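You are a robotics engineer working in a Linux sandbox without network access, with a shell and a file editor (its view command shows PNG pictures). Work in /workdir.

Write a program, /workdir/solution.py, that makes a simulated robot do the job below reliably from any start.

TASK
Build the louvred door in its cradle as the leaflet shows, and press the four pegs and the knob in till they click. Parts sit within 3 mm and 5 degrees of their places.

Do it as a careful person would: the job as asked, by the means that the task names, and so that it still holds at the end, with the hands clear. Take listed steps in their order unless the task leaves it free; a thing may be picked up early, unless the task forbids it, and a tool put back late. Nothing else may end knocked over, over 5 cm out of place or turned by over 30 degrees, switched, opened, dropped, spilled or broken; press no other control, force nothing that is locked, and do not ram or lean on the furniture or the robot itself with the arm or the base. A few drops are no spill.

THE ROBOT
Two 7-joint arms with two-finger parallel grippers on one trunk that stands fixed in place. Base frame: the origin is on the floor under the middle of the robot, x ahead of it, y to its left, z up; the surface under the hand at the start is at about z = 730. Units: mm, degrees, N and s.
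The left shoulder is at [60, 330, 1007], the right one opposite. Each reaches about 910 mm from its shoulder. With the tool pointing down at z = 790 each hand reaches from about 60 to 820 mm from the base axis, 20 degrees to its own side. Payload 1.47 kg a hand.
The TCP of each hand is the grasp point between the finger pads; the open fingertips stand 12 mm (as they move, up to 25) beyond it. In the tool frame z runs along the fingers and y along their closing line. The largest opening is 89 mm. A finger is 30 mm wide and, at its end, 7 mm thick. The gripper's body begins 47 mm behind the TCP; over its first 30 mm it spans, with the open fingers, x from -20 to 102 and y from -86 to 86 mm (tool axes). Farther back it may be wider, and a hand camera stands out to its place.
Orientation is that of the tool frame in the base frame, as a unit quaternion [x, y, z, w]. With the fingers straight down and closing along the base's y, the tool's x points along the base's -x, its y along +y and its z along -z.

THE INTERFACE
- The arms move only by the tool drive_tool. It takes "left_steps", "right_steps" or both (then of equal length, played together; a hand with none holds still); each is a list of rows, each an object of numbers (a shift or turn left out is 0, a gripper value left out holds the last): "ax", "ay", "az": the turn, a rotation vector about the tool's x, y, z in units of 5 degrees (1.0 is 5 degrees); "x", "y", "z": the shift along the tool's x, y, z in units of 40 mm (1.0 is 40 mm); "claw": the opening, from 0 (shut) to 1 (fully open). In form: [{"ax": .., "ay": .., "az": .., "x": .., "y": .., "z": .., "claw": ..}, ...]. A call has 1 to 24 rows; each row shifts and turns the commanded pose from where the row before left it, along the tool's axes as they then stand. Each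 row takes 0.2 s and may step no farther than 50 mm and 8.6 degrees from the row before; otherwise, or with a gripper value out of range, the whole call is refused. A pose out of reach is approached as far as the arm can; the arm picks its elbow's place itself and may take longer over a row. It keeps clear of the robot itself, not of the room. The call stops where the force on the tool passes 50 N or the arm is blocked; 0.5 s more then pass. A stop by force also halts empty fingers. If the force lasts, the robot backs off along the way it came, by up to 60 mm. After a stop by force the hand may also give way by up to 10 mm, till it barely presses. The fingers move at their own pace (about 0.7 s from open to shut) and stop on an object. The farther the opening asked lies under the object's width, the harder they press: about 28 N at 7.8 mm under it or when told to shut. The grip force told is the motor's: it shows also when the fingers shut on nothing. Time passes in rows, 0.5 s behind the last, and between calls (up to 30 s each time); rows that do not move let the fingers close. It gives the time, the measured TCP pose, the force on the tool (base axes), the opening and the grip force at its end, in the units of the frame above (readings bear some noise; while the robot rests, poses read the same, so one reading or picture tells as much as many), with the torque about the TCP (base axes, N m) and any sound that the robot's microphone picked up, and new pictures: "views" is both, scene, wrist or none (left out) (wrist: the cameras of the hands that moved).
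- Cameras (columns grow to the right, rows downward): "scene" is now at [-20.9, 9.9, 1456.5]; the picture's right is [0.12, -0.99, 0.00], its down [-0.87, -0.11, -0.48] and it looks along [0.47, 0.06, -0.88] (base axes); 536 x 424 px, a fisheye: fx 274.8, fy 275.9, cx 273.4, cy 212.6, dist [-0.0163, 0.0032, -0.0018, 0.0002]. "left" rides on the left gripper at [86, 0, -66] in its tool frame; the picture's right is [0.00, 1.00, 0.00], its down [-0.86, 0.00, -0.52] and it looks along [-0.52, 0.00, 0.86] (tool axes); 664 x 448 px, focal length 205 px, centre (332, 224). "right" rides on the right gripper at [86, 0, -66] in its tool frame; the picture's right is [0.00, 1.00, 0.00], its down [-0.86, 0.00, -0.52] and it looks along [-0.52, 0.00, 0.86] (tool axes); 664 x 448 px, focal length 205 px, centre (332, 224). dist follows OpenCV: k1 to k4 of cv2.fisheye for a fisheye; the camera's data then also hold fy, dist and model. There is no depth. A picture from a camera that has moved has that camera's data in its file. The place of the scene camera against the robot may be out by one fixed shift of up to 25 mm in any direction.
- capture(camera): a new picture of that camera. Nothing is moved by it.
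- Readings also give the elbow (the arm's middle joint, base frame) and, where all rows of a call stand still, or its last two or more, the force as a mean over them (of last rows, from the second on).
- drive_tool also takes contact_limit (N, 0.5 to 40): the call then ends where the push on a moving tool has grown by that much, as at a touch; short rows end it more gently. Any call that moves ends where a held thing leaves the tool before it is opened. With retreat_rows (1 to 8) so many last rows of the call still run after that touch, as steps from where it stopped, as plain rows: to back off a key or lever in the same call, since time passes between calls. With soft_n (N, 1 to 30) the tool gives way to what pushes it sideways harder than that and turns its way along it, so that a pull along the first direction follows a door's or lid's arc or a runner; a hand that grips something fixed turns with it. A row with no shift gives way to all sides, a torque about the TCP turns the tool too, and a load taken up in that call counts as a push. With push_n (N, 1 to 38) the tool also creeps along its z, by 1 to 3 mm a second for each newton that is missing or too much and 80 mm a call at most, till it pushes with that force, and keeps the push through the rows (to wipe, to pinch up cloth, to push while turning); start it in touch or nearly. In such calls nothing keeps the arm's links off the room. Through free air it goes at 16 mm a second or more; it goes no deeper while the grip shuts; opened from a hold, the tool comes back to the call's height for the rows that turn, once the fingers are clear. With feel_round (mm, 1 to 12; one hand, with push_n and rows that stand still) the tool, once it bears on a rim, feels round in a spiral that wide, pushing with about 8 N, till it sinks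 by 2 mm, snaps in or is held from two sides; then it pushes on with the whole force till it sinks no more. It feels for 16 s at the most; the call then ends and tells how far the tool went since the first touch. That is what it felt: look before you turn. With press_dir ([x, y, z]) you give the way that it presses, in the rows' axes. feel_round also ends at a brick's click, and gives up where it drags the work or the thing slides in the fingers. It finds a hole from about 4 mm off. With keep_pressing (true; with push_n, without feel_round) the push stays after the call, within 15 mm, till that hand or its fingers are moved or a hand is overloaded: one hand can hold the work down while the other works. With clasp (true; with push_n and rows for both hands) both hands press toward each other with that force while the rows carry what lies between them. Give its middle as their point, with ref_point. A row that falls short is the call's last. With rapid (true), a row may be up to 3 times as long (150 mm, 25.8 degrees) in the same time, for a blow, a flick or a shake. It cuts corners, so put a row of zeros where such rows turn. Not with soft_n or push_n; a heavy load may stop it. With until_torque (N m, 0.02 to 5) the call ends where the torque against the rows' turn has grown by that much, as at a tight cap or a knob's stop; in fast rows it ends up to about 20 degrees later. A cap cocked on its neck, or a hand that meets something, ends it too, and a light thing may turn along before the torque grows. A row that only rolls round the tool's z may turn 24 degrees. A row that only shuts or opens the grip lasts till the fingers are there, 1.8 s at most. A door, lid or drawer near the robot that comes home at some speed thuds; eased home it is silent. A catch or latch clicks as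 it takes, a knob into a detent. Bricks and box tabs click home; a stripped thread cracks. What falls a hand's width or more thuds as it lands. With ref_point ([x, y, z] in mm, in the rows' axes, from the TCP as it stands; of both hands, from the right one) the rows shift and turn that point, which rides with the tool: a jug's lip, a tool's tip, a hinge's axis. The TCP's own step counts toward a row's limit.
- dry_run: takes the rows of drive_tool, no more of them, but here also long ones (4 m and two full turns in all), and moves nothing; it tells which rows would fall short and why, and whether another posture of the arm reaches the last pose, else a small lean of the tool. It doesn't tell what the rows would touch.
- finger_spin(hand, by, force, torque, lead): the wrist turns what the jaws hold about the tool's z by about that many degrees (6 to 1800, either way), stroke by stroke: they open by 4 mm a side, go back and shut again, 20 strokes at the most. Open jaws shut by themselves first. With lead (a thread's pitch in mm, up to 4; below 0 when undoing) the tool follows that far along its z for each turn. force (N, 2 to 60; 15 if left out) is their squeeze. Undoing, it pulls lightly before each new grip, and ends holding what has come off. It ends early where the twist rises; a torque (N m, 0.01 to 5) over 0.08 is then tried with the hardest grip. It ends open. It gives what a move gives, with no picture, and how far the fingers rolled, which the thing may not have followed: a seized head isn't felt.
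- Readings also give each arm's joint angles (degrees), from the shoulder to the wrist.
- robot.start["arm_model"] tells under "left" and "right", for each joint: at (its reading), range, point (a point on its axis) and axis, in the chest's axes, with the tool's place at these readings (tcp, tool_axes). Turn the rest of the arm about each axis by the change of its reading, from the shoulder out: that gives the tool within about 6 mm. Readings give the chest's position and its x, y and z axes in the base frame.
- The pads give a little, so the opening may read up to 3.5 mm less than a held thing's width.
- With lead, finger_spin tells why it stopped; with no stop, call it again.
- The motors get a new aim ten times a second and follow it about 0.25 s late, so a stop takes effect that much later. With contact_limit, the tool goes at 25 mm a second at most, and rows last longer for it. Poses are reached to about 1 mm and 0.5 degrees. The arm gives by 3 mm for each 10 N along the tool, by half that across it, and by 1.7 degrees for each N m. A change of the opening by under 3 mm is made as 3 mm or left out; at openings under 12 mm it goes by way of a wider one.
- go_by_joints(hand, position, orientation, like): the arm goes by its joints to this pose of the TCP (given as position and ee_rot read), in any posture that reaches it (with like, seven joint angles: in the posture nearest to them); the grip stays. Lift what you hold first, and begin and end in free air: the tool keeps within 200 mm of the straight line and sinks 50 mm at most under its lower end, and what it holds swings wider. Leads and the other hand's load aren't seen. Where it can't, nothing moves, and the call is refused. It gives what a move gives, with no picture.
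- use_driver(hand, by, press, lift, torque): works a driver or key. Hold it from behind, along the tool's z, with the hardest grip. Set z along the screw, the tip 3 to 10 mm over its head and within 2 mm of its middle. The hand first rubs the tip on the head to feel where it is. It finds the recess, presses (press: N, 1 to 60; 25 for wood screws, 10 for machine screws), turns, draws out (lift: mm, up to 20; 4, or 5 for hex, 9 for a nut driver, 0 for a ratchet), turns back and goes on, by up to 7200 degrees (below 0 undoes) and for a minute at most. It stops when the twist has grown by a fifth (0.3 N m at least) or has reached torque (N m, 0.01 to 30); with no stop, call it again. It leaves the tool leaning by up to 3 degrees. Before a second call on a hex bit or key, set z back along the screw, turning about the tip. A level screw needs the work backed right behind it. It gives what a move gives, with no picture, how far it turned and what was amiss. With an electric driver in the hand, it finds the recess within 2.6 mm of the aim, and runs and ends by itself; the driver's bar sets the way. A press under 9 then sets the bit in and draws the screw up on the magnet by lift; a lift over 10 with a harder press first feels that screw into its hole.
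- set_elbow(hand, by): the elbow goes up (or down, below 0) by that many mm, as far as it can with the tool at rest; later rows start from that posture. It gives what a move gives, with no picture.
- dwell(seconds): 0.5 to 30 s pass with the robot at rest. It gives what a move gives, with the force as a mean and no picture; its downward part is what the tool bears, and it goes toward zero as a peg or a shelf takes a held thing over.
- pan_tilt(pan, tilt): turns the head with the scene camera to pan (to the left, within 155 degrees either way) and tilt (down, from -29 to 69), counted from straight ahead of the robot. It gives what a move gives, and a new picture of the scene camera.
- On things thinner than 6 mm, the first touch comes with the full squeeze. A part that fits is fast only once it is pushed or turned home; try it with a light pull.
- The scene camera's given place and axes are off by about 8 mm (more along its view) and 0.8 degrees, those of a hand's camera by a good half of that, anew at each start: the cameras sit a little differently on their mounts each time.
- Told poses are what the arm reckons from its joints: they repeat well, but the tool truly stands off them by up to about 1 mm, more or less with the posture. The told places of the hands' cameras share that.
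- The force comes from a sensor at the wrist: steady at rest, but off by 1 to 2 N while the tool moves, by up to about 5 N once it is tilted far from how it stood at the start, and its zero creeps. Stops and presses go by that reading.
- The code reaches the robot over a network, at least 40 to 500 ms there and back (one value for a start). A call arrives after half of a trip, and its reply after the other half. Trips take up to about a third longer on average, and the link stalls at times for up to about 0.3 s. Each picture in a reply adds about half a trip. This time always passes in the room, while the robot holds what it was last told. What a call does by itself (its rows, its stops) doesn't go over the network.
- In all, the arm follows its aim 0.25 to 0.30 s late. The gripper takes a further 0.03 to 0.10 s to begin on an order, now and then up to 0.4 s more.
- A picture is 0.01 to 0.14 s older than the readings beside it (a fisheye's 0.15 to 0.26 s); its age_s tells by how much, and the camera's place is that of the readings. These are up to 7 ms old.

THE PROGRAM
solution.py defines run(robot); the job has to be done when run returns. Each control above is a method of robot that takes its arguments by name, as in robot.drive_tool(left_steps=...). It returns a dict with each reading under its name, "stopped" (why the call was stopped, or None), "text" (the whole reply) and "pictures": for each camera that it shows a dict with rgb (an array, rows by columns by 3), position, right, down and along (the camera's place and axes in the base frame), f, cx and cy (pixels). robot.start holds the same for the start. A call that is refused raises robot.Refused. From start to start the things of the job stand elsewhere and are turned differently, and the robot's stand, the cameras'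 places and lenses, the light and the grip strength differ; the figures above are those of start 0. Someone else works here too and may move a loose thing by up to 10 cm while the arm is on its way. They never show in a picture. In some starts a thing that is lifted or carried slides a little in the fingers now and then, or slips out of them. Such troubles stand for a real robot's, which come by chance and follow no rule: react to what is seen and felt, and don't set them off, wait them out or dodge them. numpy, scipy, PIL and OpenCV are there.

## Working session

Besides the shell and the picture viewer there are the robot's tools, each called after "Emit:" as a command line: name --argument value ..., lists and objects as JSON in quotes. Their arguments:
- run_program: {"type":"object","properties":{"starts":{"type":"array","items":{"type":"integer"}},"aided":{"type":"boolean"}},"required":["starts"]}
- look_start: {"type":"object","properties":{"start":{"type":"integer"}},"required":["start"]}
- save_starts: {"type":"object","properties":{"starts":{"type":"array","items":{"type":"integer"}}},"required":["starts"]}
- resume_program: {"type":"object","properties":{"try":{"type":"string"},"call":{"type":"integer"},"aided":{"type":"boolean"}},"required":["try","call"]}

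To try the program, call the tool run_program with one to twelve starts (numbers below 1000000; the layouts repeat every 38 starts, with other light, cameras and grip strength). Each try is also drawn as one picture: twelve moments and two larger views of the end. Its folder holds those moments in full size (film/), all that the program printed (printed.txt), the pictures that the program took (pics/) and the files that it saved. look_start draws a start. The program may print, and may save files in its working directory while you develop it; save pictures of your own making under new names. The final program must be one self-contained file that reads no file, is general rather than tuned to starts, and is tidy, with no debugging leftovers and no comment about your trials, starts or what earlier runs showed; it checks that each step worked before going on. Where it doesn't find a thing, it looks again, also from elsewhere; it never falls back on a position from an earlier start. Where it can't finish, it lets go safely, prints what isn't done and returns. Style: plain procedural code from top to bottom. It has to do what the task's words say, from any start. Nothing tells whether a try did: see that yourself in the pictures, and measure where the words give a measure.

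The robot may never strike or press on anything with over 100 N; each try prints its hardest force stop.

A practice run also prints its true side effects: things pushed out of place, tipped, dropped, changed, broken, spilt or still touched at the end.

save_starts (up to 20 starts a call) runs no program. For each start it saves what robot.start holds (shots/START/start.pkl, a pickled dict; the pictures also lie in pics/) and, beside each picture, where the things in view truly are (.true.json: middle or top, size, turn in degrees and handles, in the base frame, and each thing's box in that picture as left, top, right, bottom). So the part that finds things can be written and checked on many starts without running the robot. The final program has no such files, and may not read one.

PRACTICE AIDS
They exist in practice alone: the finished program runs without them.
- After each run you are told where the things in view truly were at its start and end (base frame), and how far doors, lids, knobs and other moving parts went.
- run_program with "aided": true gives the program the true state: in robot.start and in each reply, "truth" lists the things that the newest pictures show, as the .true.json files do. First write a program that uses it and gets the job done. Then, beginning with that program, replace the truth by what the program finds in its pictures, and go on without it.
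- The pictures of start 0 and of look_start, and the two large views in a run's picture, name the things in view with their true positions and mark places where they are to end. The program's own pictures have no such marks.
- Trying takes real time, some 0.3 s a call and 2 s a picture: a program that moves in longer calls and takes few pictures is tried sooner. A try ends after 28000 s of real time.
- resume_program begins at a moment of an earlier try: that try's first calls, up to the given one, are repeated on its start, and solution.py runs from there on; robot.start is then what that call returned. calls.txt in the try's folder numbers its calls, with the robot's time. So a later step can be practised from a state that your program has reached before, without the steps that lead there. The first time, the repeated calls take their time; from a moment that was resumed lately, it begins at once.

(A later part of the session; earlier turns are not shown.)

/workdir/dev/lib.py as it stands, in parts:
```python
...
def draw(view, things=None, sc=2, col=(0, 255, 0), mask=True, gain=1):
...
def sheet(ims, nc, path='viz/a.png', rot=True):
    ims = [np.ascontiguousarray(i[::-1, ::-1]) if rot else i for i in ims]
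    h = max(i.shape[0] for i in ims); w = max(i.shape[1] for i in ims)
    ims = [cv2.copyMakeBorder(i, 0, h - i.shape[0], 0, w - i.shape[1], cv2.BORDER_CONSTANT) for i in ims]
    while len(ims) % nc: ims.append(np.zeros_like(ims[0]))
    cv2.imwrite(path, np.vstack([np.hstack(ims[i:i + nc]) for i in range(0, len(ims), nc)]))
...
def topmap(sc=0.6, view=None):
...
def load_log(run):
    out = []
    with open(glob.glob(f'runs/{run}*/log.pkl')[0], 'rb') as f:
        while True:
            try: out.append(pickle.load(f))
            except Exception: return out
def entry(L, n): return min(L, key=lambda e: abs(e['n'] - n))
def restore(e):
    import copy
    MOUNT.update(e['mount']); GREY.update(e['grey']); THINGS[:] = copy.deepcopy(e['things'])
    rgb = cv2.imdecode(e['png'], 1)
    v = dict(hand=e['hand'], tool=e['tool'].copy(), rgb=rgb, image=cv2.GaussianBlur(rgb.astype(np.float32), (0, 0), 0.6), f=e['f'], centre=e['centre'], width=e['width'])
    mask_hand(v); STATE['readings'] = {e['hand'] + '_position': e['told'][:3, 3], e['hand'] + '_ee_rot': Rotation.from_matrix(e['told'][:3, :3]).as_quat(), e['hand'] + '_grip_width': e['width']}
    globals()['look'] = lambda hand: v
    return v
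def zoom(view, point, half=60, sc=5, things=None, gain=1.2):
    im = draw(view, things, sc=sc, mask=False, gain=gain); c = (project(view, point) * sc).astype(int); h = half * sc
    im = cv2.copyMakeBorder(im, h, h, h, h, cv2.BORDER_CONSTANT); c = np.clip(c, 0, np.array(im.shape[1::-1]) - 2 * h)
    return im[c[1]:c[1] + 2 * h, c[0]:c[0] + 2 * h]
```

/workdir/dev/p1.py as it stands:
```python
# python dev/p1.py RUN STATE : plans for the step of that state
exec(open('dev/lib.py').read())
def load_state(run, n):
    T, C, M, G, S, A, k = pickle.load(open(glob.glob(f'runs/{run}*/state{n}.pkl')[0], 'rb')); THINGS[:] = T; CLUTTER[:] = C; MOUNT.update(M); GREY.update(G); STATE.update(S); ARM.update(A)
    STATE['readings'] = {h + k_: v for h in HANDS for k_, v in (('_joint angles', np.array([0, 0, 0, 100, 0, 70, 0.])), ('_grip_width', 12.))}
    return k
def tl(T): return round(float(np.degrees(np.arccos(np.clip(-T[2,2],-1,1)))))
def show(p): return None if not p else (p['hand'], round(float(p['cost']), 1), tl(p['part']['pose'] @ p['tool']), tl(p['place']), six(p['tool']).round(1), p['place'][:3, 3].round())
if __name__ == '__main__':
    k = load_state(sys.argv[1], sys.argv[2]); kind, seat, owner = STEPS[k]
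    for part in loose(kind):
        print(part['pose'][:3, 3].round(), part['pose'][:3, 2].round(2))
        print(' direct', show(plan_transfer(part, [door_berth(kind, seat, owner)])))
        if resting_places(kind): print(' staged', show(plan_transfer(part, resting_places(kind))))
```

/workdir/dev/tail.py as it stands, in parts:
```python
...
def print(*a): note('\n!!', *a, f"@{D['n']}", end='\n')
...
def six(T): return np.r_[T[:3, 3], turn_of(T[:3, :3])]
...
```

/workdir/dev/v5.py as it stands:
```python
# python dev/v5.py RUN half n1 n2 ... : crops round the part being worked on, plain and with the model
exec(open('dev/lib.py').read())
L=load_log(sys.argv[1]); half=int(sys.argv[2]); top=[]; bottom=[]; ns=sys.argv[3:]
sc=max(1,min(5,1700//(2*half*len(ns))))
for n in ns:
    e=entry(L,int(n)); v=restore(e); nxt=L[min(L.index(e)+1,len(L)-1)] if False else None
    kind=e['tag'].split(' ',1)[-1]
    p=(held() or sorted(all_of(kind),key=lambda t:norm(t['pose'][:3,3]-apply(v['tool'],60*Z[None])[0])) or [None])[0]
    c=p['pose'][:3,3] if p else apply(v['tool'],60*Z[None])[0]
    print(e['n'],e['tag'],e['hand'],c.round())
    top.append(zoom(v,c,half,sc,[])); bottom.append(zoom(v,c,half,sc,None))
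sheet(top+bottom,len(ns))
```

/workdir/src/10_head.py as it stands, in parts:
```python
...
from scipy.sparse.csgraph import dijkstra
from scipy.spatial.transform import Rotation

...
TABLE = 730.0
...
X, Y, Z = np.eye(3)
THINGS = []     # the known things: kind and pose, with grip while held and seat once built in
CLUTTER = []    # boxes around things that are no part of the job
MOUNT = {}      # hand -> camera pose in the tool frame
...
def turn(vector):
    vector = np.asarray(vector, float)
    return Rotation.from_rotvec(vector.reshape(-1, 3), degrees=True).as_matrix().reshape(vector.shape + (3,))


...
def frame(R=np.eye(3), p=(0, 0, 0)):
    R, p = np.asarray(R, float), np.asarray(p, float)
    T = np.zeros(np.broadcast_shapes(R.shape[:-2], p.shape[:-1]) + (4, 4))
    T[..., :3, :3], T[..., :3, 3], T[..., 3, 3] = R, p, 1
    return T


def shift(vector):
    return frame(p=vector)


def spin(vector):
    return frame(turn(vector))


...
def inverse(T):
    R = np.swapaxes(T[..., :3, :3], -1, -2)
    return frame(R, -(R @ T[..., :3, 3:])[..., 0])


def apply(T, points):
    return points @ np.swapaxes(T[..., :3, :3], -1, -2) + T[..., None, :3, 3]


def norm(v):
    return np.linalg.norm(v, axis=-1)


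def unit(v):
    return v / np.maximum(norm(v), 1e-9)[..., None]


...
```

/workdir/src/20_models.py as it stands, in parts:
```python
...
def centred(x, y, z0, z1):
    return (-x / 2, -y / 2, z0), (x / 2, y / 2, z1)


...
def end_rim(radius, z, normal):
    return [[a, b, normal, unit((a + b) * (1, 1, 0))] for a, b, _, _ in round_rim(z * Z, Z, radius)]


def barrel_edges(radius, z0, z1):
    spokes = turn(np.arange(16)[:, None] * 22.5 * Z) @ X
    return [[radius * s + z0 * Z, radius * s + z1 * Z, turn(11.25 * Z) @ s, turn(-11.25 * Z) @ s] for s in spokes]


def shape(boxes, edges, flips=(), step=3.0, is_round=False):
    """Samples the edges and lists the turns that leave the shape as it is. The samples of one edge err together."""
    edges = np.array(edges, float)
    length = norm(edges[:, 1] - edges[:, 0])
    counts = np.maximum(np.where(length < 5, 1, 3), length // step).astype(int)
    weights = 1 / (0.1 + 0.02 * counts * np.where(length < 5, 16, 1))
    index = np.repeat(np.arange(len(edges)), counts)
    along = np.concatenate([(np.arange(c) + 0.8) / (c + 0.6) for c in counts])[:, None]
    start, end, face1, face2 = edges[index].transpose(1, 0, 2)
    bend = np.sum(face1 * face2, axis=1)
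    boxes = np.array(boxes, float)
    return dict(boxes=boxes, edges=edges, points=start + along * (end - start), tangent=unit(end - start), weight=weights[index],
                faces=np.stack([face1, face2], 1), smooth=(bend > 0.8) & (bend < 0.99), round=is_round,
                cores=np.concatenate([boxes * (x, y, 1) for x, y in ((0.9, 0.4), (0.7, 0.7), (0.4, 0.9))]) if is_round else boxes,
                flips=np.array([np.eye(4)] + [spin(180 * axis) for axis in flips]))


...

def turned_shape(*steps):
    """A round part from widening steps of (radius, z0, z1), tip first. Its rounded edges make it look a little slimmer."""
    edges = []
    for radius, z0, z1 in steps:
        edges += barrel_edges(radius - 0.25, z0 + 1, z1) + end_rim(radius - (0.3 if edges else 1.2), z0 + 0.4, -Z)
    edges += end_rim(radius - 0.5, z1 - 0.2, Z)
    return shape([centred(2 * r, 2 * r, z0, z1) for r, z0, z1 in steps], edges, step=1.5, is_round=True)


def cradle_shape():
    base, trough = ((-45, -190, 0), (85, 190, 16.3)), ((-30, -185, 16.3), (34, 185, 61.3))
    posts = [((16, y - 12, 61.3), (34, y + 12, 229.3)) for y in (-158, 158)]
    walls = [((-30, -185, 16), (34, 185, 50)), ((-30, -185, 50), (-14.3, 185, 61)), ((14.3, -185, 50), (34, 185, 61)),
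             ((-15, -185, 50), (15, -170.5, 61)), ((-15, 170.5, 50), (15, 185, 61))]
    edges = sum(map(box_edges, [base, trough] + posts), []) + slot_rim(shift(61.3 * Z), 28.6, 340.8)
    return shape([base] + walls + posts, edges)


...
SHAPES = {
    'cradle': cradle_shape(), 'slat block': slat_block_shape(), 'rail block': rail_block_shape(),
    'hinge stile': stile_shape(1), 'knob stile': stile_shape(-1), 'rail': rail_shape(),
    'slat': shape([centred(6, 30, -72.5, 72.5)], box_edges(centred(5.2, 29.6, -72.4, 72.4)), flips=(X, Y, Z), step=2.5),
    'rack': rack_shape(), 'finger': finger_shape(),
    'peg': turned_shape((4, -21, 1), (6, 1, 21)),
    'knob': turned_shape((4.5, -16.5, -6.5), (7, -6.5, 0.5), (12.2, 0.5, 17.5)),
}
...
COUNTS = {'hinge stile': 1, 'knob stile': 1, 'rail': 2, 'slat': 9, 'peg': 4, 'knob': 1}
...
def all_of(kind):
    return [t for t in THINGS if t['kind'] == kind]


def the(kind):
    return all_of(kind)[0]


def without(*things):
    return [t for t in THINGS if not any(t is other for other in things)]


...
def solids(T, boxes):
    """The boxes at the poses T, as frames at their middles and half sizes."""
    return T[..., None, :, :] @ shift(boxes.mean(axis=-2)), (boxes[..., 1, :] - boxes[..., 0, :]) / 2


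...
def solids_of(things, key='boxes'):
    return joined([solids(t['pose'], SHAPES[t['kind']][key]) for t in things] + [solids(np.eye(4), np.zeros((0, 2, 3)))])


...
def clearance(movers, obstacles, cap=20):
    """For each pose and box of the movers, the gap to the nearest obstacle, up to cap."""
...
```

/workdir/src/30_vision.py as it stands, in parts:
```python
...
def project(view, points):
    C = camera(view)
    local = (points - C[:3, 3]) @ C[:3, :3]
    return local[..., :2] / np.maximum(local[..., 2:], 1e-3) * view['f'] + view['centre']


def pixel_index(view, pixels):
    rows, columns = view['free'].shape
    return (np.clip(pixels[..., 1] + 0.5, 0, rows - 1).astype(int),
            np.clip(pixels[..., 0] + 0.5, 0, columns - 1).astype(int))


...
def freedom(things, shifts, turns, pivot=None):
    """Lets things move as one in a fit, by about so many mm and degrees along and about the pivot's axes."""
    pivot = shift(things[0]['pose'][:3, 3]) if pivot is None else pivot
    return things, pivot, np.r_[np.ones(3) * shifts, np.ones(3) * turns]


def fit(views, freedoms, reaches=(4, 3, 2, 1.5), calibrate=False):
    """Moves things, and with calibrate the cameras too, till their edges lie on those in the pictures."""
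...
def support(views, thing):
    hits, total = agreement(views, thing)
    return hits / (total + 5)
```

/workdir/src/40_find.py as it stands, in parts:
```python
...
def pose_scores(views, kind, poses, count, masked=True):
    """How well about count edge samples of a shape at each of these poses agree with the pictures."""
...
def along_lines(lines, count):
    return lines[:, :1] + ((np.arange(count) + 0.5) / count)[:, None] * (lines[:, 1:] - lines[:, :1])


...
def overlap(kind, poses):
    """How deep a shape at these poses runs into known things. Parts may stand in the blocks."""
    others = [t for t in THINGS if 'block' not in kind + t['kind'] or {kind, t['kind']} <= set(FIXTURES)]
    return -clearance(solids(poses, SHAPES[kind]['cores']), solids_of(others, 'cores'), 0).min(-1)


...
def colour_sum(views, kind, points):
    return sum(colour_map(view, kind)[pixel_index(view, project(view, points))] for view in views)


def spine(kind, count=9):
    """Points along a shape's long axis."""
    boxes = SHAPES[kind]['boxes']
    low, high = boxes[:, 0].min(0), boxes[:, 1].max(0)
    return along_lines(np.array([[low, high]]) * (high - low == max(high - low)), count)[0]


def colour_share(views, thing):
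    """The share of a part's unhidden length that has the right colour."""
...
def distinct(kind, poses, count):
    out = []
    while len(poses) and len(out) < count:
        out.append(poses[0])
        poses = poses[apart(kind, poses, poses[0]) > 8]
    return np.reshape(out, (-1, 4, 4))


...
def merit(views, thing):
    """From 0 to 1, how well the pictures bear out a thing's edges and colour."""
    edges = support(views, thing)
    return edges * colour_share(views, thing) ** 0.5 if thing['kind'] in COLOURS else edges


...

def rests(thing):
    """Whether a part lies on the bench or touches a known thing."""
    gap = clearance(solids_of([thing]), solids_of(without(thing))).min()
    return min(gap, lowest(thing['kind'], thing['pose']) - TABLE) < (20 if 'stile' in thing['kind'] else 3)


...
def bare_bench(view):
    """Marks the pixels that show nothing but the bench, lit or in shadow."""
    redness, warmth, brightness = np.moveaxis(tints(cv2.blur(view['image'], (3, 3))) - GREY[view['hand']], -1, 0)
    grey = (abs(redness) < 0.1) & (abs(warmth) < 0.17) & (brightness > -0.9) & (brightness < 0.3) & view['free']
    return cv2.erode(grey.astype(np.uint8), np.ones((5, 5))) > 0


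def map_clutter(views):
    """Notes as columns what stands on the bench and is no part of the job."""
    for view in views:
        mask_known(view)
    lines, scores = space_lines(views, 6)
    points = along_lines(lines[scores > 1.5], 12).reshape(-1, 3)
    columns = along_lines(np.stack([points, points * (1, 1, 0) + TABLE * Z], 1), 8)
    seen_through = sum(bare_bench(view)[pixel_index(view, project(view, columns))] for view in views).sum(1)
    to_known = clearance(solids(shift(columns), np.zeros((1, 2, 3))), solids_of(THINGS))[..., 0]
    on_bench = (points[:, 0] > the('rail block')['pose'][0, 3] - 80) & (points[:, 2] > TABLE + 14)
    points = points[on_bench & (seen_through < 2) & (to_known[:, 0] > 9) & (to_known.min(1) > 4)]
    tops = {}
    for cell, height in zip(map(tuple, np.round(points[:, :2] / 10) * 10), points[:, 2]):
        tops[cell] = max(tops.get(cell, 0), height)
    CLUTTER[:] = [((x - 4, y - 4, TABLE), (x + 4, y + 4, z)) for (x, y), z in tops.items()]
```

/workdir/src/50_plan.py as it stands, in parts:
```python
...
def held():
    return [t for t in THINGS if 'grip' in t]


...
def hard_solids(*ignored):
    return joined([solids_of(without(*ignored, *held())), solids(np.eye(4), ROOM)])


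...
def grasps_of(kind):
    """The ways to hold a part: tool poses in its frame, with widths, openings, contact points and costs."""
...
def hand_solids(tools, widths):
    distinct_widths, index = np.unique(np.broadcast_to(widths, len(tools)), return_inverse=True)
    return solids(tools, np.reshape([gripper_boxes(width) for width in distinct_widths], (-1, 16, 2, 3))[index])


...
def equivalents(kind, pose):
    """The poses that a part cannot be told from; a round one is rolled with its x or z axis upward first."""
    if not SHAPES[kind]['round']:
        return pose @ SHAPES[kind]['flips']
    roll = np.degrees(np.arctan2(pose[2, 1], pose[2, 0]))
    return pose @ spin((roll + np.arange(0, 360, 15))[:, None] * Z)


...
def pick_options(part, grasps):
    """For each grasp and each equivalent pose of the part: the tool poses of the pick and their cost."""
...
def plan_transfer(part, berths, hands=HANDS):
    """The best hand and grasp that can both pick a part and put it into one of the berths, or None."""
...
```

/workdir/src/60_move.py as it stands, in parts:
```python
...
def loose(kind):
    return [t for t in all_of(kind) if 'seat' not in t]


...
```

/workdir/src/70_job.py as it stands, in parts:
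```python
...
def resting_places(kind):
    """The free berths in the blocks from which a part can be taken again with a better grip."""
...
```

```bash
cd /workdir && awk '$1>=236 && $1<=244' runs/032_start5/cmd.txt | cut -c1-70; awk '$1>=89 && $1<=95' runs/032_start6/cmd.txt | cut -c1-70; cat > dev/v6.py <<'E'
# python dev/v6.py RUN n1 n2 ... : whole pictures with the model (add 'p' for plain)
exec(open('dev/lib.py').read())
ims=[]
for a in sys.argv[1:]:
    if 'start' in a: L=load_log(a); continue
    e=entry(L,int(a.rstrip('p'))); v=restore(e); print(e['n'],e['tag'],e['hand']); ims.append(draw(v,[] if 'p' in a else None,sc=1,mask=False,gain=1.2))
sheet(ims,min(len(ims),2))
E
python dev/v6.py 032_start5 236 258 265 272p
```

```text
236 365 dr l (670.3 -34.8 948.0) w21.9 f(0.2 -0.4 -0.2)  
237 366 dr l (669.0 -52.1 914.9) w21.9 f(0.5 -0.6 0.0)  
238 367 dr l (667.6 -58.4 906.6) w21.9 f(1.2 -0.4 0.3) 6 
239 369 dr l (668.6 -63.0 896.2) w21.9 f(0.1 0.0 -0.2) 4 
240 370 dr l (668.6 -63.0 896.5) w6.0 f(-0.3 -0.7 0.3)  
241 372 dr l (668.7 -62.3 942.9) w6.9 f(0.1 -0.8 -6.3)  
242 374 go l (506.6 228.1 1104.7) w0.0 f(-0.1 0.4 0.8)  stopped (left 
243 375 dr l (506.9 227.7 1104.7) w12.0 f(0.0 -0.3 0.5)  
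244 377 dr l (495.6 244.0 1139.4) w12.0 f(0.0 -0.1 0.1) 8 
89 157 dr l (426.0 458.4 1008.4) w46.5 f(-0.2 0.0 0.2)  
90 158 dr l (426.2 458.2 1008.2) w46.5 f(-0.3 0.0 0.2)  
91 164 go l (463.1 297.7 1024.7) w46.5 f(-0.2 0.2 0.2)  
92 166 go l (370.4 -180.1 912.9) w46.5 f(-0.7 -0.2 -0.3)  
93 167 go l (372.8 -181.9 859.9) w46.5 f(-0.5 -0.1 1.1)  stopped (left
94 169 dr l (372.1 -182.2 859.3) w52.5 f(-0.2 0.0 0.2)  
95 171 dr l (372.2 -193.3 897.6) w52.5 f(0.1 0.0 0.2) 8 
236 pick slat left
257 survey left
264 survey left
273 survey right
```

View /workdir/viz/a.png

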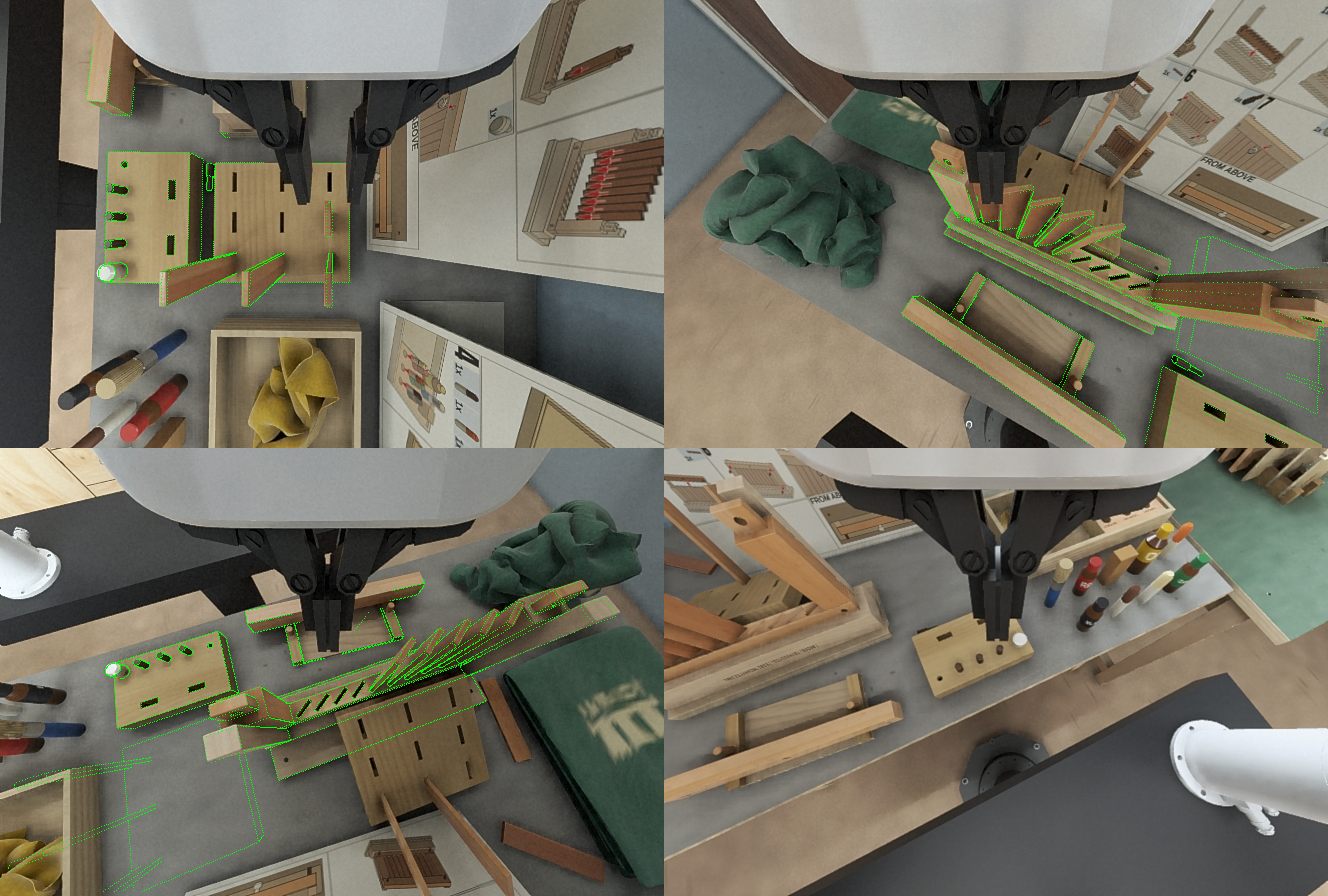

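```bash
cd /workdir && cat > dev/p3.py <<'E'
exec(open('dev/p1.py').read().split("if __name__")[0])
k = load_state(sys.argv[1], sys.argv[2]); a = topmap(); L = load_log(sys.argv[1]); T, C = list(THINGS), list(CLUTTER); ims=[]
for n in sys.argv[3:]:
    v = restore(entry(L, int(n))); THINGS[:] = T; im = draw(v, None, sc=1, mask=False, gain=1.2)
    for lo, hi in C:
        p = project(v, (np.array(lo) + hi) / 2 * (1, 1, 0) + hi[2] * Z); cv2.circle(im, p.astype(int).tolist(), 1, (255, 0, 255), -1)
    ims.append(im)
sheet([a[::-1, ::-1]] + ims, 2)
E
python dev/p3.py 032_start6 90 27
```

```text
(no output)
```

View /workdir/viz/a.png

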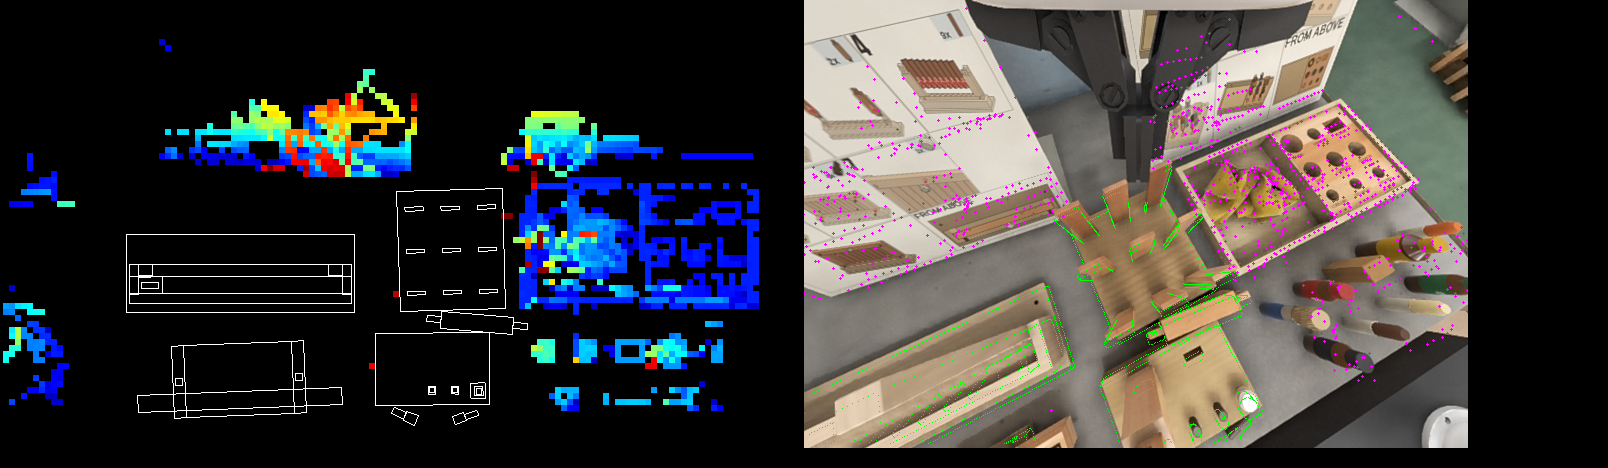

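```bash
cd /workdir && awk '$1>=508 && $1<=528' runs/032_start6/cmd.txt | cut -c1-70; python dev/v5.py 032_start6 55 508 514 517 519 521
```

```text
508 802 dr l (277.9 2.5 835.3) w28.1 f(0.2 0.3 0.2)  
509 803 dr l (273.0 -25.1 808.8) w28.1 f(0.1 0.4 0.5)  
510 804 dr l (273.0 -31.7 802.5) w28.1 f(0.3 0.2 0.3) 6 
511 806 dr l (270.9 -39.4 793.0) w28.1 f(0.0 0.3 0.0) 4 
512 807 dr l (270.9 -39.5 793.0) w11.9 f(0.1 0.4 0.3)  
513 808 dr l (270.2 -39.6 841.0) w11.9 f(0.3 0.3 0.0)  
514 809 dr l (270.5 -39.8 841.0) w11.9 f(0.1 0.5 0.2)  
515 812 go l (289.4 108.0 1005.2) w11.9 f(0.1 0.5 0.1)  
516 816 go l (302.5 484.9 952.6) w11.9 f(0.2 0.4 0.5)  
517 817 dr l (302.7 484.7 952.7) w11.9 f(0.1 0.5 0.6)  
518 820 dr l (342.8 475.5 952.2) w11.9 f(0.0 0.4 0.5) 6 
519 820 dr l (342.6 475.5 952.2) w11.9 f(0.1 0.4 0.5)  
520 822 dr l (342.5 466.6 953.7) w11.9 f(0.3 0.3 0.3) 6 
521 823 dr l (342.6 466.7 953.9) w11.9 f(0.2 0.4 0.6)  
522 825 dr l (363.6 466.1 953.2) w11.9 f(0.3 0.3 0.6) 5 
523 825 dr l (367.0 467.2 953.3) w11.9 f(0.3 0.4 0.7) 5 
524 828 dr l (385.6 467.1 953.7) w11.9 f(-1.5 0.4 1.0) 4.5 
525 829 dr l (386.2 467.3 953.9) w18.2 f(0.2 0.4 0.7)  
526 831 dr l (343.0 496.8 983.5) w18.2 f(0.2 0.3 0.6)  
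527 832 dr l (342.9 497.0 983.5) w88.8 f(0.2 0.3 0.6)  
528 836 go l (387.5 463.5 1026.3) w88.8 f(0.1 0.0 0.1)  
508 pick peg left [270. -48. 760.]
514 grip peg left [270. -48. 808.]
517 grip peg left [339. 478. 946.]
519 grip peg left [383. 469. 946.]
521 grip peg left [383. 460. 947.]
```

View /workdir/viz/a.png

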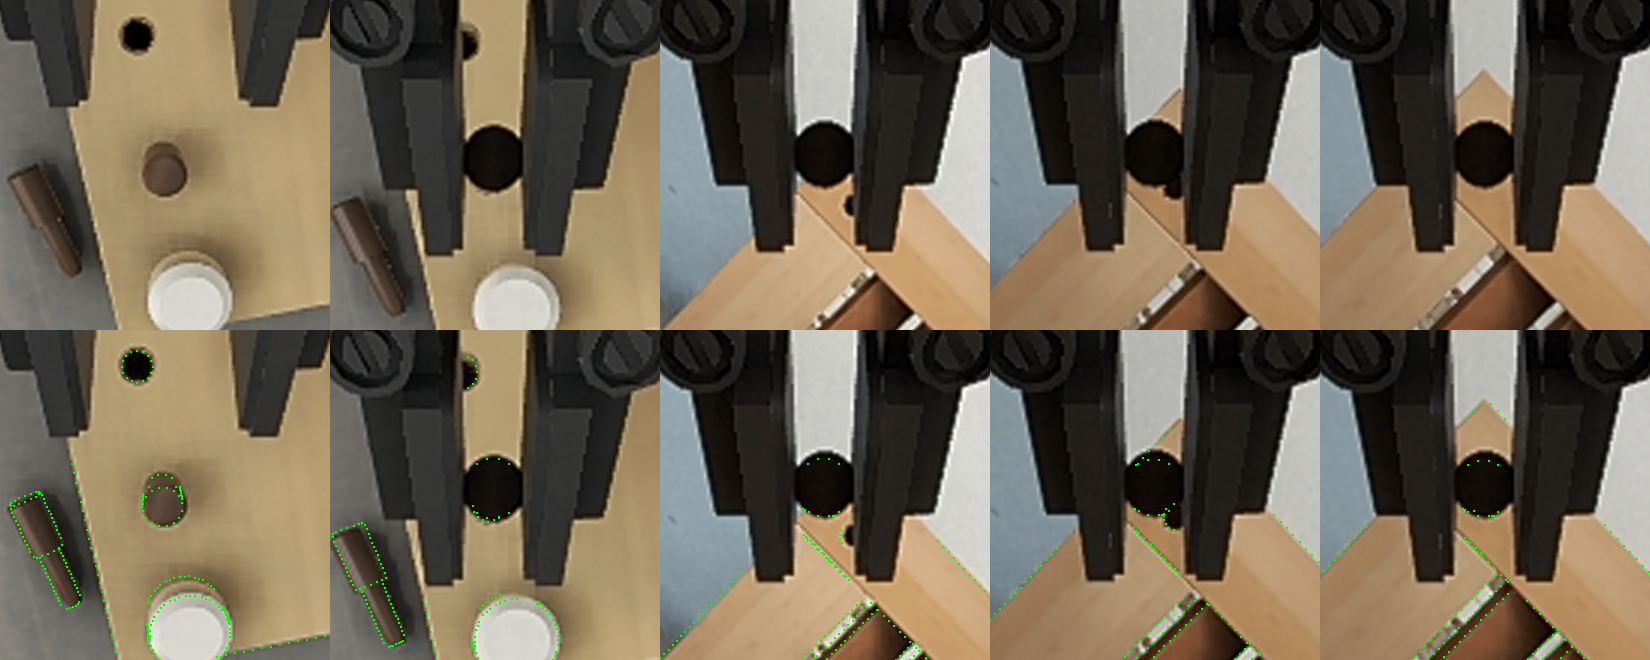

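```bash
cd /workdir && ls runs/032_start3/state5* runs/032_start3/state6*; tail -7 runs/032_start3/out.txt | cut -c1-200; python dev/p1.py 032_start3 644; cat > dev/v7.py <<'E'
# python dev/v7.py half RUN n n RUN n ... : crops round the nearest peg etc.
exec(open('dev/lib.py').read())
half=int(sys.argv[1]); top=[]; bottom=[]; cnt=len([a for a in sys.argv[2:] if 'start' not in a]); sc=max(1,min(5,1700//(2*half*cnt)))
for n in sys.argv[2:]:
    if 'start' in n: L=load_log(n); continue
    e=entry(L,int(n)); v=restore(e); kind=e['tag'].split(' ',1)[-1]; kind = kind if kind in COUNTS else 'peg'
    p=(held() or sorted(all_of(kind),key=lambda t:norm(t['pose'][:3,3]-apply(v['tool'],60*Z[None])[0])) or [None])[0]
    c=p['pose'][:3,3] if p else apply(v['tool'],60*Z[None])[0]
    print(e['n'],e['tag'],e['hand'],c.round(), p and (round(support([v],p),2), round(float(colour_share([v],p)),2)))
    top.append(zoom(v,c,half,sc,[])); bottom.append(zoom(v,c,half,sc,None))
sheet(top+bottom,cnt)
E
python dev/v7.py 40 032_start0 494 659 740 032_start3 531 032_start4 643 664 699
```

```text
runs/032_start3/state506.pkl
runs/032_start3/state560.pkl
runs/032_start3/state61.pkl
runs/032_start3/state631.pkl
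!! peg: no way to grip a peg @594
survey t=990 cpu=9 cradle(445.1 160.9) 
16 peg@631 close  [66] 
!! peg: no way to grip a peg @662

!! Not done: peg, knob @662
end t=1062 real=1773 cpu=108 looks=166
494 pick peg left [354. -60. 766.] (np.float64(0.29), 0.14)
659 pick peg left [ 354. -130.  766.] (np.float64(0.12), 0.0)
740 pick peg left [354. -60. 766.] (np.float64(0.16), 0.52)
531 pick peg left [ 306. -110.  766.] (np.float64(0.07), 0.5)
643 pick peg left [ 318. -131.  740.] (np.float64(0.38), 0.84)
664 pick peg left [305. -30. 766.] (np.float64(0.46), 0.87)
699 pick peg left [229.   3. 738.] (np.float64(0.33), 0.87)Traceback (most recent call last):
  File "/workdir/dev/p1.py", line 10, in <module>
    k = load_state(sys.argv[1], sys.argv[2]); kind, seat, owner = STEPS[k]
  File "/workdir/dev/p1.py", line 4, in load_state
    T, C, M, G, S, A, k = pickle.load(open(glob.glob(f'runs/{run}*/state{n}.pkl')[0], 'rb')); THINGS[:] = T; CLUTTER[:] = C; MOUNT.update(M); GREY.update(G); STATE.update(S); ARM.update(A)
                                           ~~~~~~~~~~~~~~~~~~~~~~~~~~~~~~~~~~~~~~^^^
IndexError: list index out of range
```

View /workdir/viz/a.png

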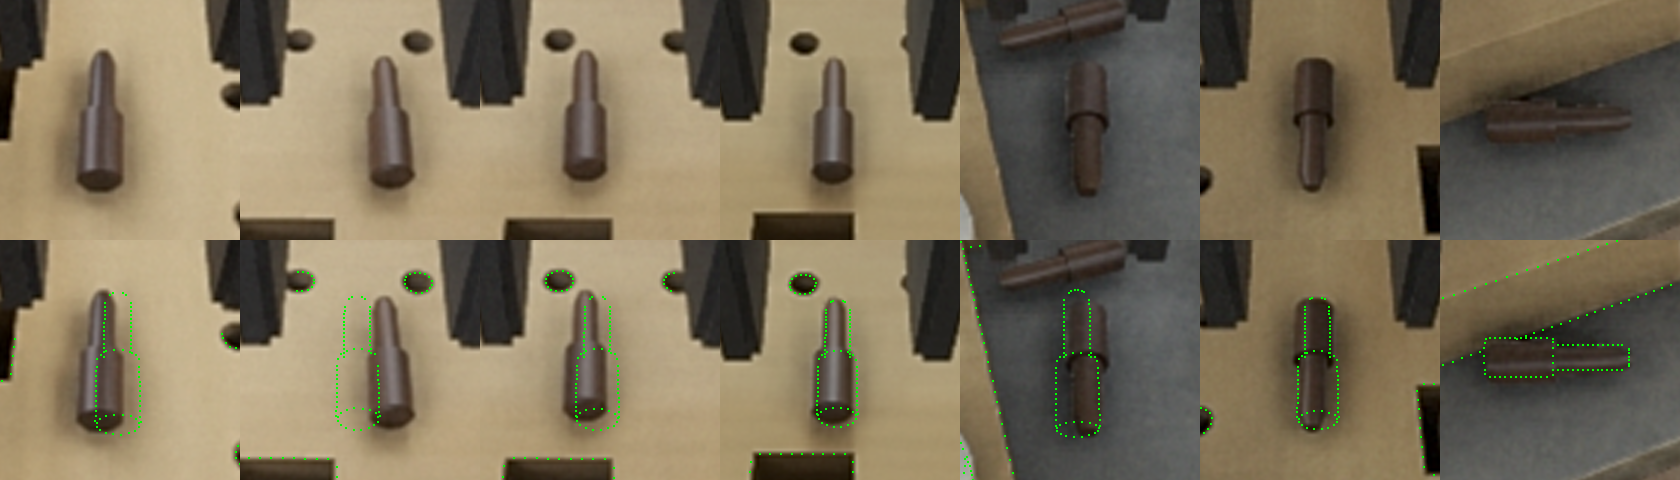

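```bash
cd /workdir && cat > dev/p4.py <<'E'
exec(open('dev/p1.py').read().split("if __name__")[0])
k = load_state(sys.argv[1], sys.argv[2])
for part in loose('peg'):
    rel = inverse(the('rail block')['pose']) @ part['pose']; print(rel[:3, 3].round(1), rel[:3, 2].round(2))
    g = grasps_of('peg'); picks, costs = pick_options(part, g); ok = np.isfinite(costs.min(1)); print(ok.sum(), np.unique(g['width'][ok], return_counts=True), costs.min())
    print(' staged', len(resting_places('peg')), show(plan_transfer(part, resting_places('peg'))))
cv2.imwrite('viz/a.png', topmap(1.2)[350:900, 500:1400])
E
python dev/p4.py 032_start3 631
```

```text
[72.9 80.6  6.2] [0.16 0.99 0.03]
0 (array([], dtype=float64), array([], dtype=int64)) inf
 staged 6 None
```

View /workdir/viz/a.png

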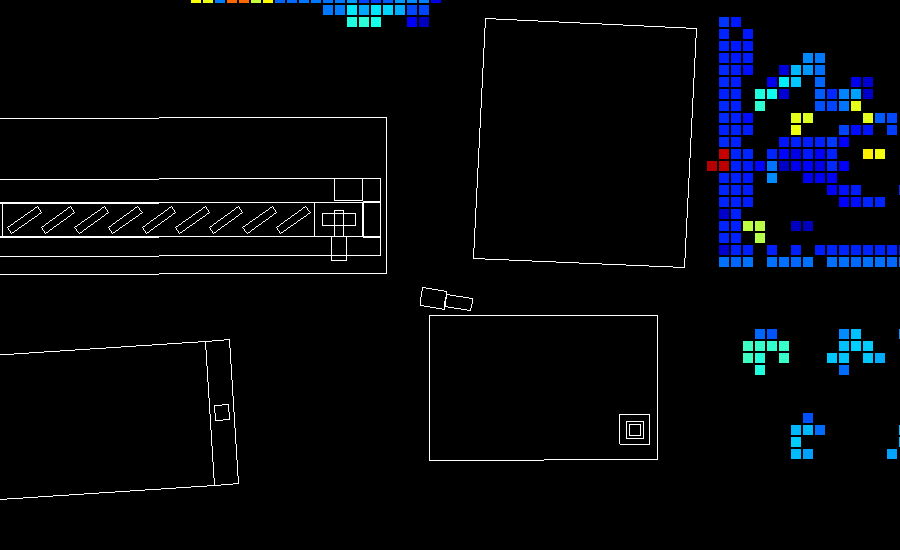

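```bash
cd /workdir && cat > dev/p5.py <<'E'
exec(open('dev/p1.py').read().split("if __name__")[0])
k = load_state(sys.argv[1], sys.argv[2]); part = loose('peg')[0]
g = grasps_of('peg'); m = g['width'] == 42; print(len(m), m.sum())
tools = (equivalents('peg', part['pose']) @ g['tool'][m][:, None]).reshape(-1, 4, 4); op = g['opening'][m].repeat(24)
up = tools[:, 2, 2] < -0.8; tools, op = tools[up], op[up]
gap = np.minimum(clearance(hand_solids(tools, op), hard_solids(part)), clearance(hand_solids(tools, 42), hard_solids(part))); o = np.argsort(-gap.min(1))[:6]
for k in o: print(tl(tools[k]), op[k], six(inverse(part['pose']) @ tools[k])[:3].round(1), gap[k].round(1))
print(np.unique(apply(inverse(g['tool'][m]), np.zeros((1,3)))[:,0].round(1), axis=0)[:, [0,2]].tolist())
E
python dev/p5.py 032_start3 631
```

```text
2456 992
2 49.0 [-16.2  14.5   0. ] [ 0.4  2.1  6.6  8.6  6.4 16.7  9.9 11.7 20.   1.2 13.2 20.  20.  20.  20.  20. ]
2 49.0 [-16.2  14.5   0. ] [ 2.1  0.4  8.6  6.6 16.7  6.4 11.7  9.9  1.2 20.  13.2 20.  20.  20.  20.  20. ]
2 49.0 [-16.2  14.5   0. ] [ 2.1  0.4  8.6  6.6 16.7  6.4 11.7  9.9  1.2 20.  13.2 20.  20.  20.  20.  20. ]
2 49.0 [-16.2  14.5   0. ] [ 0.4  2.1  6.6  8.6  6.4 16.7  9.9 11.7 20.   1.2 13.2 20.  20.  20.  20.  20. ]
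2 49.0 [-17.3  13.7   0. ] [-0.1  1.6  6.2  8.1  7.7 16.4  9.4 11.7 20.   1.2 12.7 20.  20.  20.  20.  20. ]
2 49.0 [-17.3  13.7   0. ] [ 1.6 -0.1  8.1  6.2 16.4  7.7 11.7  9.4  1.2 20.  12.7 20.  20.  20.  20.  20. ]
[[-12.8, 15.3], [-12.5, -0.2], [-12.5, 7.8], [-12.5, 8.3], [-12.5, 14.8], [-12.5, 15.8], [-12.3, -1.7], [-12.0, 18.5], [-11.9, 6.3], [-11.6, 15.0], [-11.4, -0.3], [-11.3, 16.6], [-11.2, 15.6], [-10.7, -0.2], [-10.7, 7.8], [-10.7, 8.3], [-10.7, 14.8], [-10.7, 15.8], [-10.7, 17.8], [-10.7, 19.0], [-9.8, 14.0], [-9.5, 8.3], [-9.5, 15.8], [-9.4, 8.8], [-9.2, 17.0], [-9.0, 18.3], [-8.7, 14.2], [-8.5, 8.3], [-8.5, 15.8], [-7.7, 17.6], [-7.5, -0.2], [-7.5, 7.8], [-7.5, 14.8], [-7.5, 17.8], [-7.5, 19.0], [-7.3, 1.1], [-6.5, 8.3], [-6.5, 15.8], [-6.3, 8.7], [-6.3, 13.5], [-6.0, 11.3], [-5.7, 10.3], [-5.7, 10.9], [-5.3, 11.8], [-4.7, 4.3], [-2.9, 8.2], [-2.8, 13.9], [-2.6, 12.1], [-2.3, 15.6], [-2.0, 12.4], [-1.7, 4.0], [-1.6, 15.8], [-0.8, 18.8], [-0.6, 17.5], [-0.5, 8.3], [-0.5, 15.8], [-0.4, 17.0], [-0.0, -0.2], [0.0, 7.8], [-0.0, 14.8], [-0.0, 17.8], [0.0, 19.0], [0.4, 17.0], [0.5, 8.3], [0.5, 15.8], [0.6, 17.5], [0.8, 18.8], [1.6, 15.8], [1.7, 4.0], [2.0, 12.4], [2.3, 15.6], [2.6, 12.1], [2.8, 13.9], [2.9, 8.2], [4.7, 4.3], [5.3, 11.8], [5.7, 10.3], [5.7, 10.9], [6.0, 11.3], [6.3, 8.7], [6.3, 13.5], [6.5, 8.3], [6.5, 15.8], [7.3, 1.1], [7.5, -0.2], [7.5, 7.8], [7.5, 14.8], [7.5, 17.8], [7.5, 19.0], [7.7, 17.6], [8.5, 8.3], [8.5, 15.8], [8.7, 14.2], [9.0, 18.3], [9.2, 17.0], [9.4, 8.8], [9.5, 8.3], [9.5, 15.8], [9.8, 14.0], [10.7, -0.2], [10.7, 7.8], [10.7, 8.3], [10.7, 14.8], [10.7, 15.8], [10.7, 17.8], [10.7, 19.0], [11.2, 15.6], [11.3, 16.6], [11.4, -0.3], [11.6, 15.0], [11.9, 6.3], [12.0, 18.5], [12.3, -1.7], [12.5, -0.2], [12.5, 7.8], [12.5, 8.3], [12.5, 14.8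], [12.5, 15.8], [12.8, 15.3]]
```

```bash
cd /workdir && python - <<'E'
p='src/20_models.py'; s=open(p).read()
a=s.index("def barrel_edges"); b=s.index("def shape(")
s=s[:a]+'''def barrel_edges(r0, z0, r1, z1):
    spokes = turn(np.arange(16)[:, None] * 22.5 * Z) @ X
    lean = (r0 - r1) / (z1 - z0) * Z
    return [[r0 * s + z0 * Z, r1 * s + z1 * Z] + [unit(turn(side * Z) @ s + lean) for side in (11.25, -11.25)] for s in spokes]


'''+s[b:]
a=s.index("def turned_shape"); b=s.index("def cradle_shape")
s=s[:a]+'''def turned_shape(point, taper, *steps):
    """A round part from widening steps of (radius, z0, z1), tapered to a point of that radius. Its edges look rounded."""
    radius, z0, _ = steps[0]
    edges = barrel_edges(point, z0 + 0.3, radius - 0.3, z0 + taper) + end_rim(point, z0 + 0.3, -Z)
    for k, (radius, z0, z1) in enumerate(steps):
        edges += barrel_edges(radius - 0.25, z0 + (1 if k else taper), radius - 0.25, z1) + end_rim(radius - 0.3, z0 + 0.4, -Z) * (k > 0)
    edges += end_rim(radius - 0.35, z1 - 0.3, Z)
    return shape([centred(2 * r, 2 * r, z0, z1) for r, z0, z1 in steps], edges, step=1.5, is_round=True)


'''+s[b:]
s=s.replace("turned_shape((4, -21, 1), (6, 1, 21))","turned_shape(2.3, 6, (4, -21, 1), (6, 1, 21))").replace("turned_shape((4.5,","turned_shape(3, 4, (4.5,")
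open(p,'w').write(s)

p='src/40_find.py'; s=open(p).read()
a=s.index("def rests(thing)")
s=s[:a]+'''def settle(peg):
    """Lays a peg's pose flat on the bench or on its block, if it nearly lies so."""
    for level in (TABLE + 6, TABLE + 36):
        place, axis = peg['pose'][:3, 3], peg['pose'][:3, 2]
        if abs(axis[2]) < 0.3 and abs(place[2] - level) < 5:
            flat = frame(turn(np.degrees(np.cross(axis, unit(axis * (1, 1, 0))))) @ peg['pose'][:3, :3], (*place[:2], level))
            if clearance(solids(flat, SHAPES['peg']['cores']), solids_of(without(peg), 'cores')).min() > -3:
                peg['pose'] = flat


def search_near(views, part):
    """Looks for a part that may have rolled or been nudged a little from its pose."""
    kind, middle = part['kind'], shift(part['pose'][:3, 3])
    lying = kind == 'peg' and abs(part['pose'][2, 2]) < 0.5
    yaws = np.add.outer((0, 180)[:1 + lying], np.linspace(-24, 24, 9)).reshape(-1, 1)
    steps = shift([(x, y, 0) for x in range(-14, 15, 2) for y in range(-14, 15, 2)])
    poses = (steps[:, None] @ middle @ spin(yaws * Z) @ inverse(middle) @ part['pose']).reshape(-1, 4, 4)
    scores = pose_scores(views, kind, poses, 120, False) + 0.1 * colour_sum(views, kind, apply(poses, spine(kind, 5))).mean(1)
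    poses, tried = poses[np.argsort(-scores)[:300]], [(merit(views, part) + 0.02, part['pose'])]
    THINGS[:], others = without(part), without(part)
    for pose in distinct(kind, poses[overlap(kind, poses) < 3], 6):
        guess = dict(kind=kind, pose=pose)
        fit(views, [freedom([guess], (3, 3, 0.3), (0.5, 0.5, 4) if lying else 2)], (3, 2, 1.5))
        tried.append((merit(views, guess), guess['pose']))
    THINGS.append(part)
    part['pose'] = max(tried, key=lambda pair: pair[0])[1]


'''+s[a:]
s=s.replace("    THINGS[:], others = without(part), without(part)\n","    THINGS[:] = without(part)\n")
a=s.index("    points = along_lines(lines[scores > 1.5], 12)"); b=s.index("    tops = {}")
s=s[:a]+'''    points = along_lines(lines[scores > 1.5], 12).reshape(-1, 3)
    columns = along_lines(np.stack([points, points * (1, 1, 0) + TABLE * Z], 1), 8)
    seen_through = sum(bare_bench(view)[pixel_index(view, project(view, columns))] for view in views).sum(1)
    to_known = clearance(solids(shift(columns), np.zeros((1, 2, 3))), solids_of(THINGS))[..., 0]
    on_bench = (points[:, 0] > the('rail block')['pose'][0, 3] - 80) & (points[:, 2] > TABLE + 14)
    kept = np.flatnonzero(on_bench & (seen_through < len(views) / 6) & (to_known[:, 0] > 9) & (to_known.min(1) > 4))
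    company = [len(set(kept[near] // 12)) for near in cKDTree(points[kept]).query_ball_point(points[kept], 15)]
    points = points[kept[np.array(company) > 2]]
'''+s[b:]
open(p,'w').write(s)
p='src/10_head.py'; s=open(p).read()
s=s.replace("from scipy.spatial.transform","from scipy.spatial import cKDTree\nfrom scipy.spatial.transform")
open(p,'w').write(s)
E
cat > dev/c1.py <<'E'
# python dev/c1.py RUN... : clutter maps from the first survey of each run, old (left) and new
exec(open('dev/p1.py').read().split("if __name__")[0])
ims=[]
for run in sys.argv[1:]:
    L=load_log(run); n=sorted(int(f.split('state')[1][:-4]) for f in glob.glob(f'runs/{run}/state*'))[0]
    load_state(run,n); M=dict(MOUNT); views=[]
    for e in L[:12]: e=dict(e, mount=M); views.append(restore(e))
    load_state(run,n); a=topmap(); t=time.time(); map_clutter(views); print(time.time()-t); ims+=[a[40:430],topmap()[40:430]]
sheet(ims,2,rot=False)
E
python dev/c1.py 032_start6 032_start0 032_start4
```

```text
3.2243030071258545
2.0582664012908936
2.0397303104400635
```

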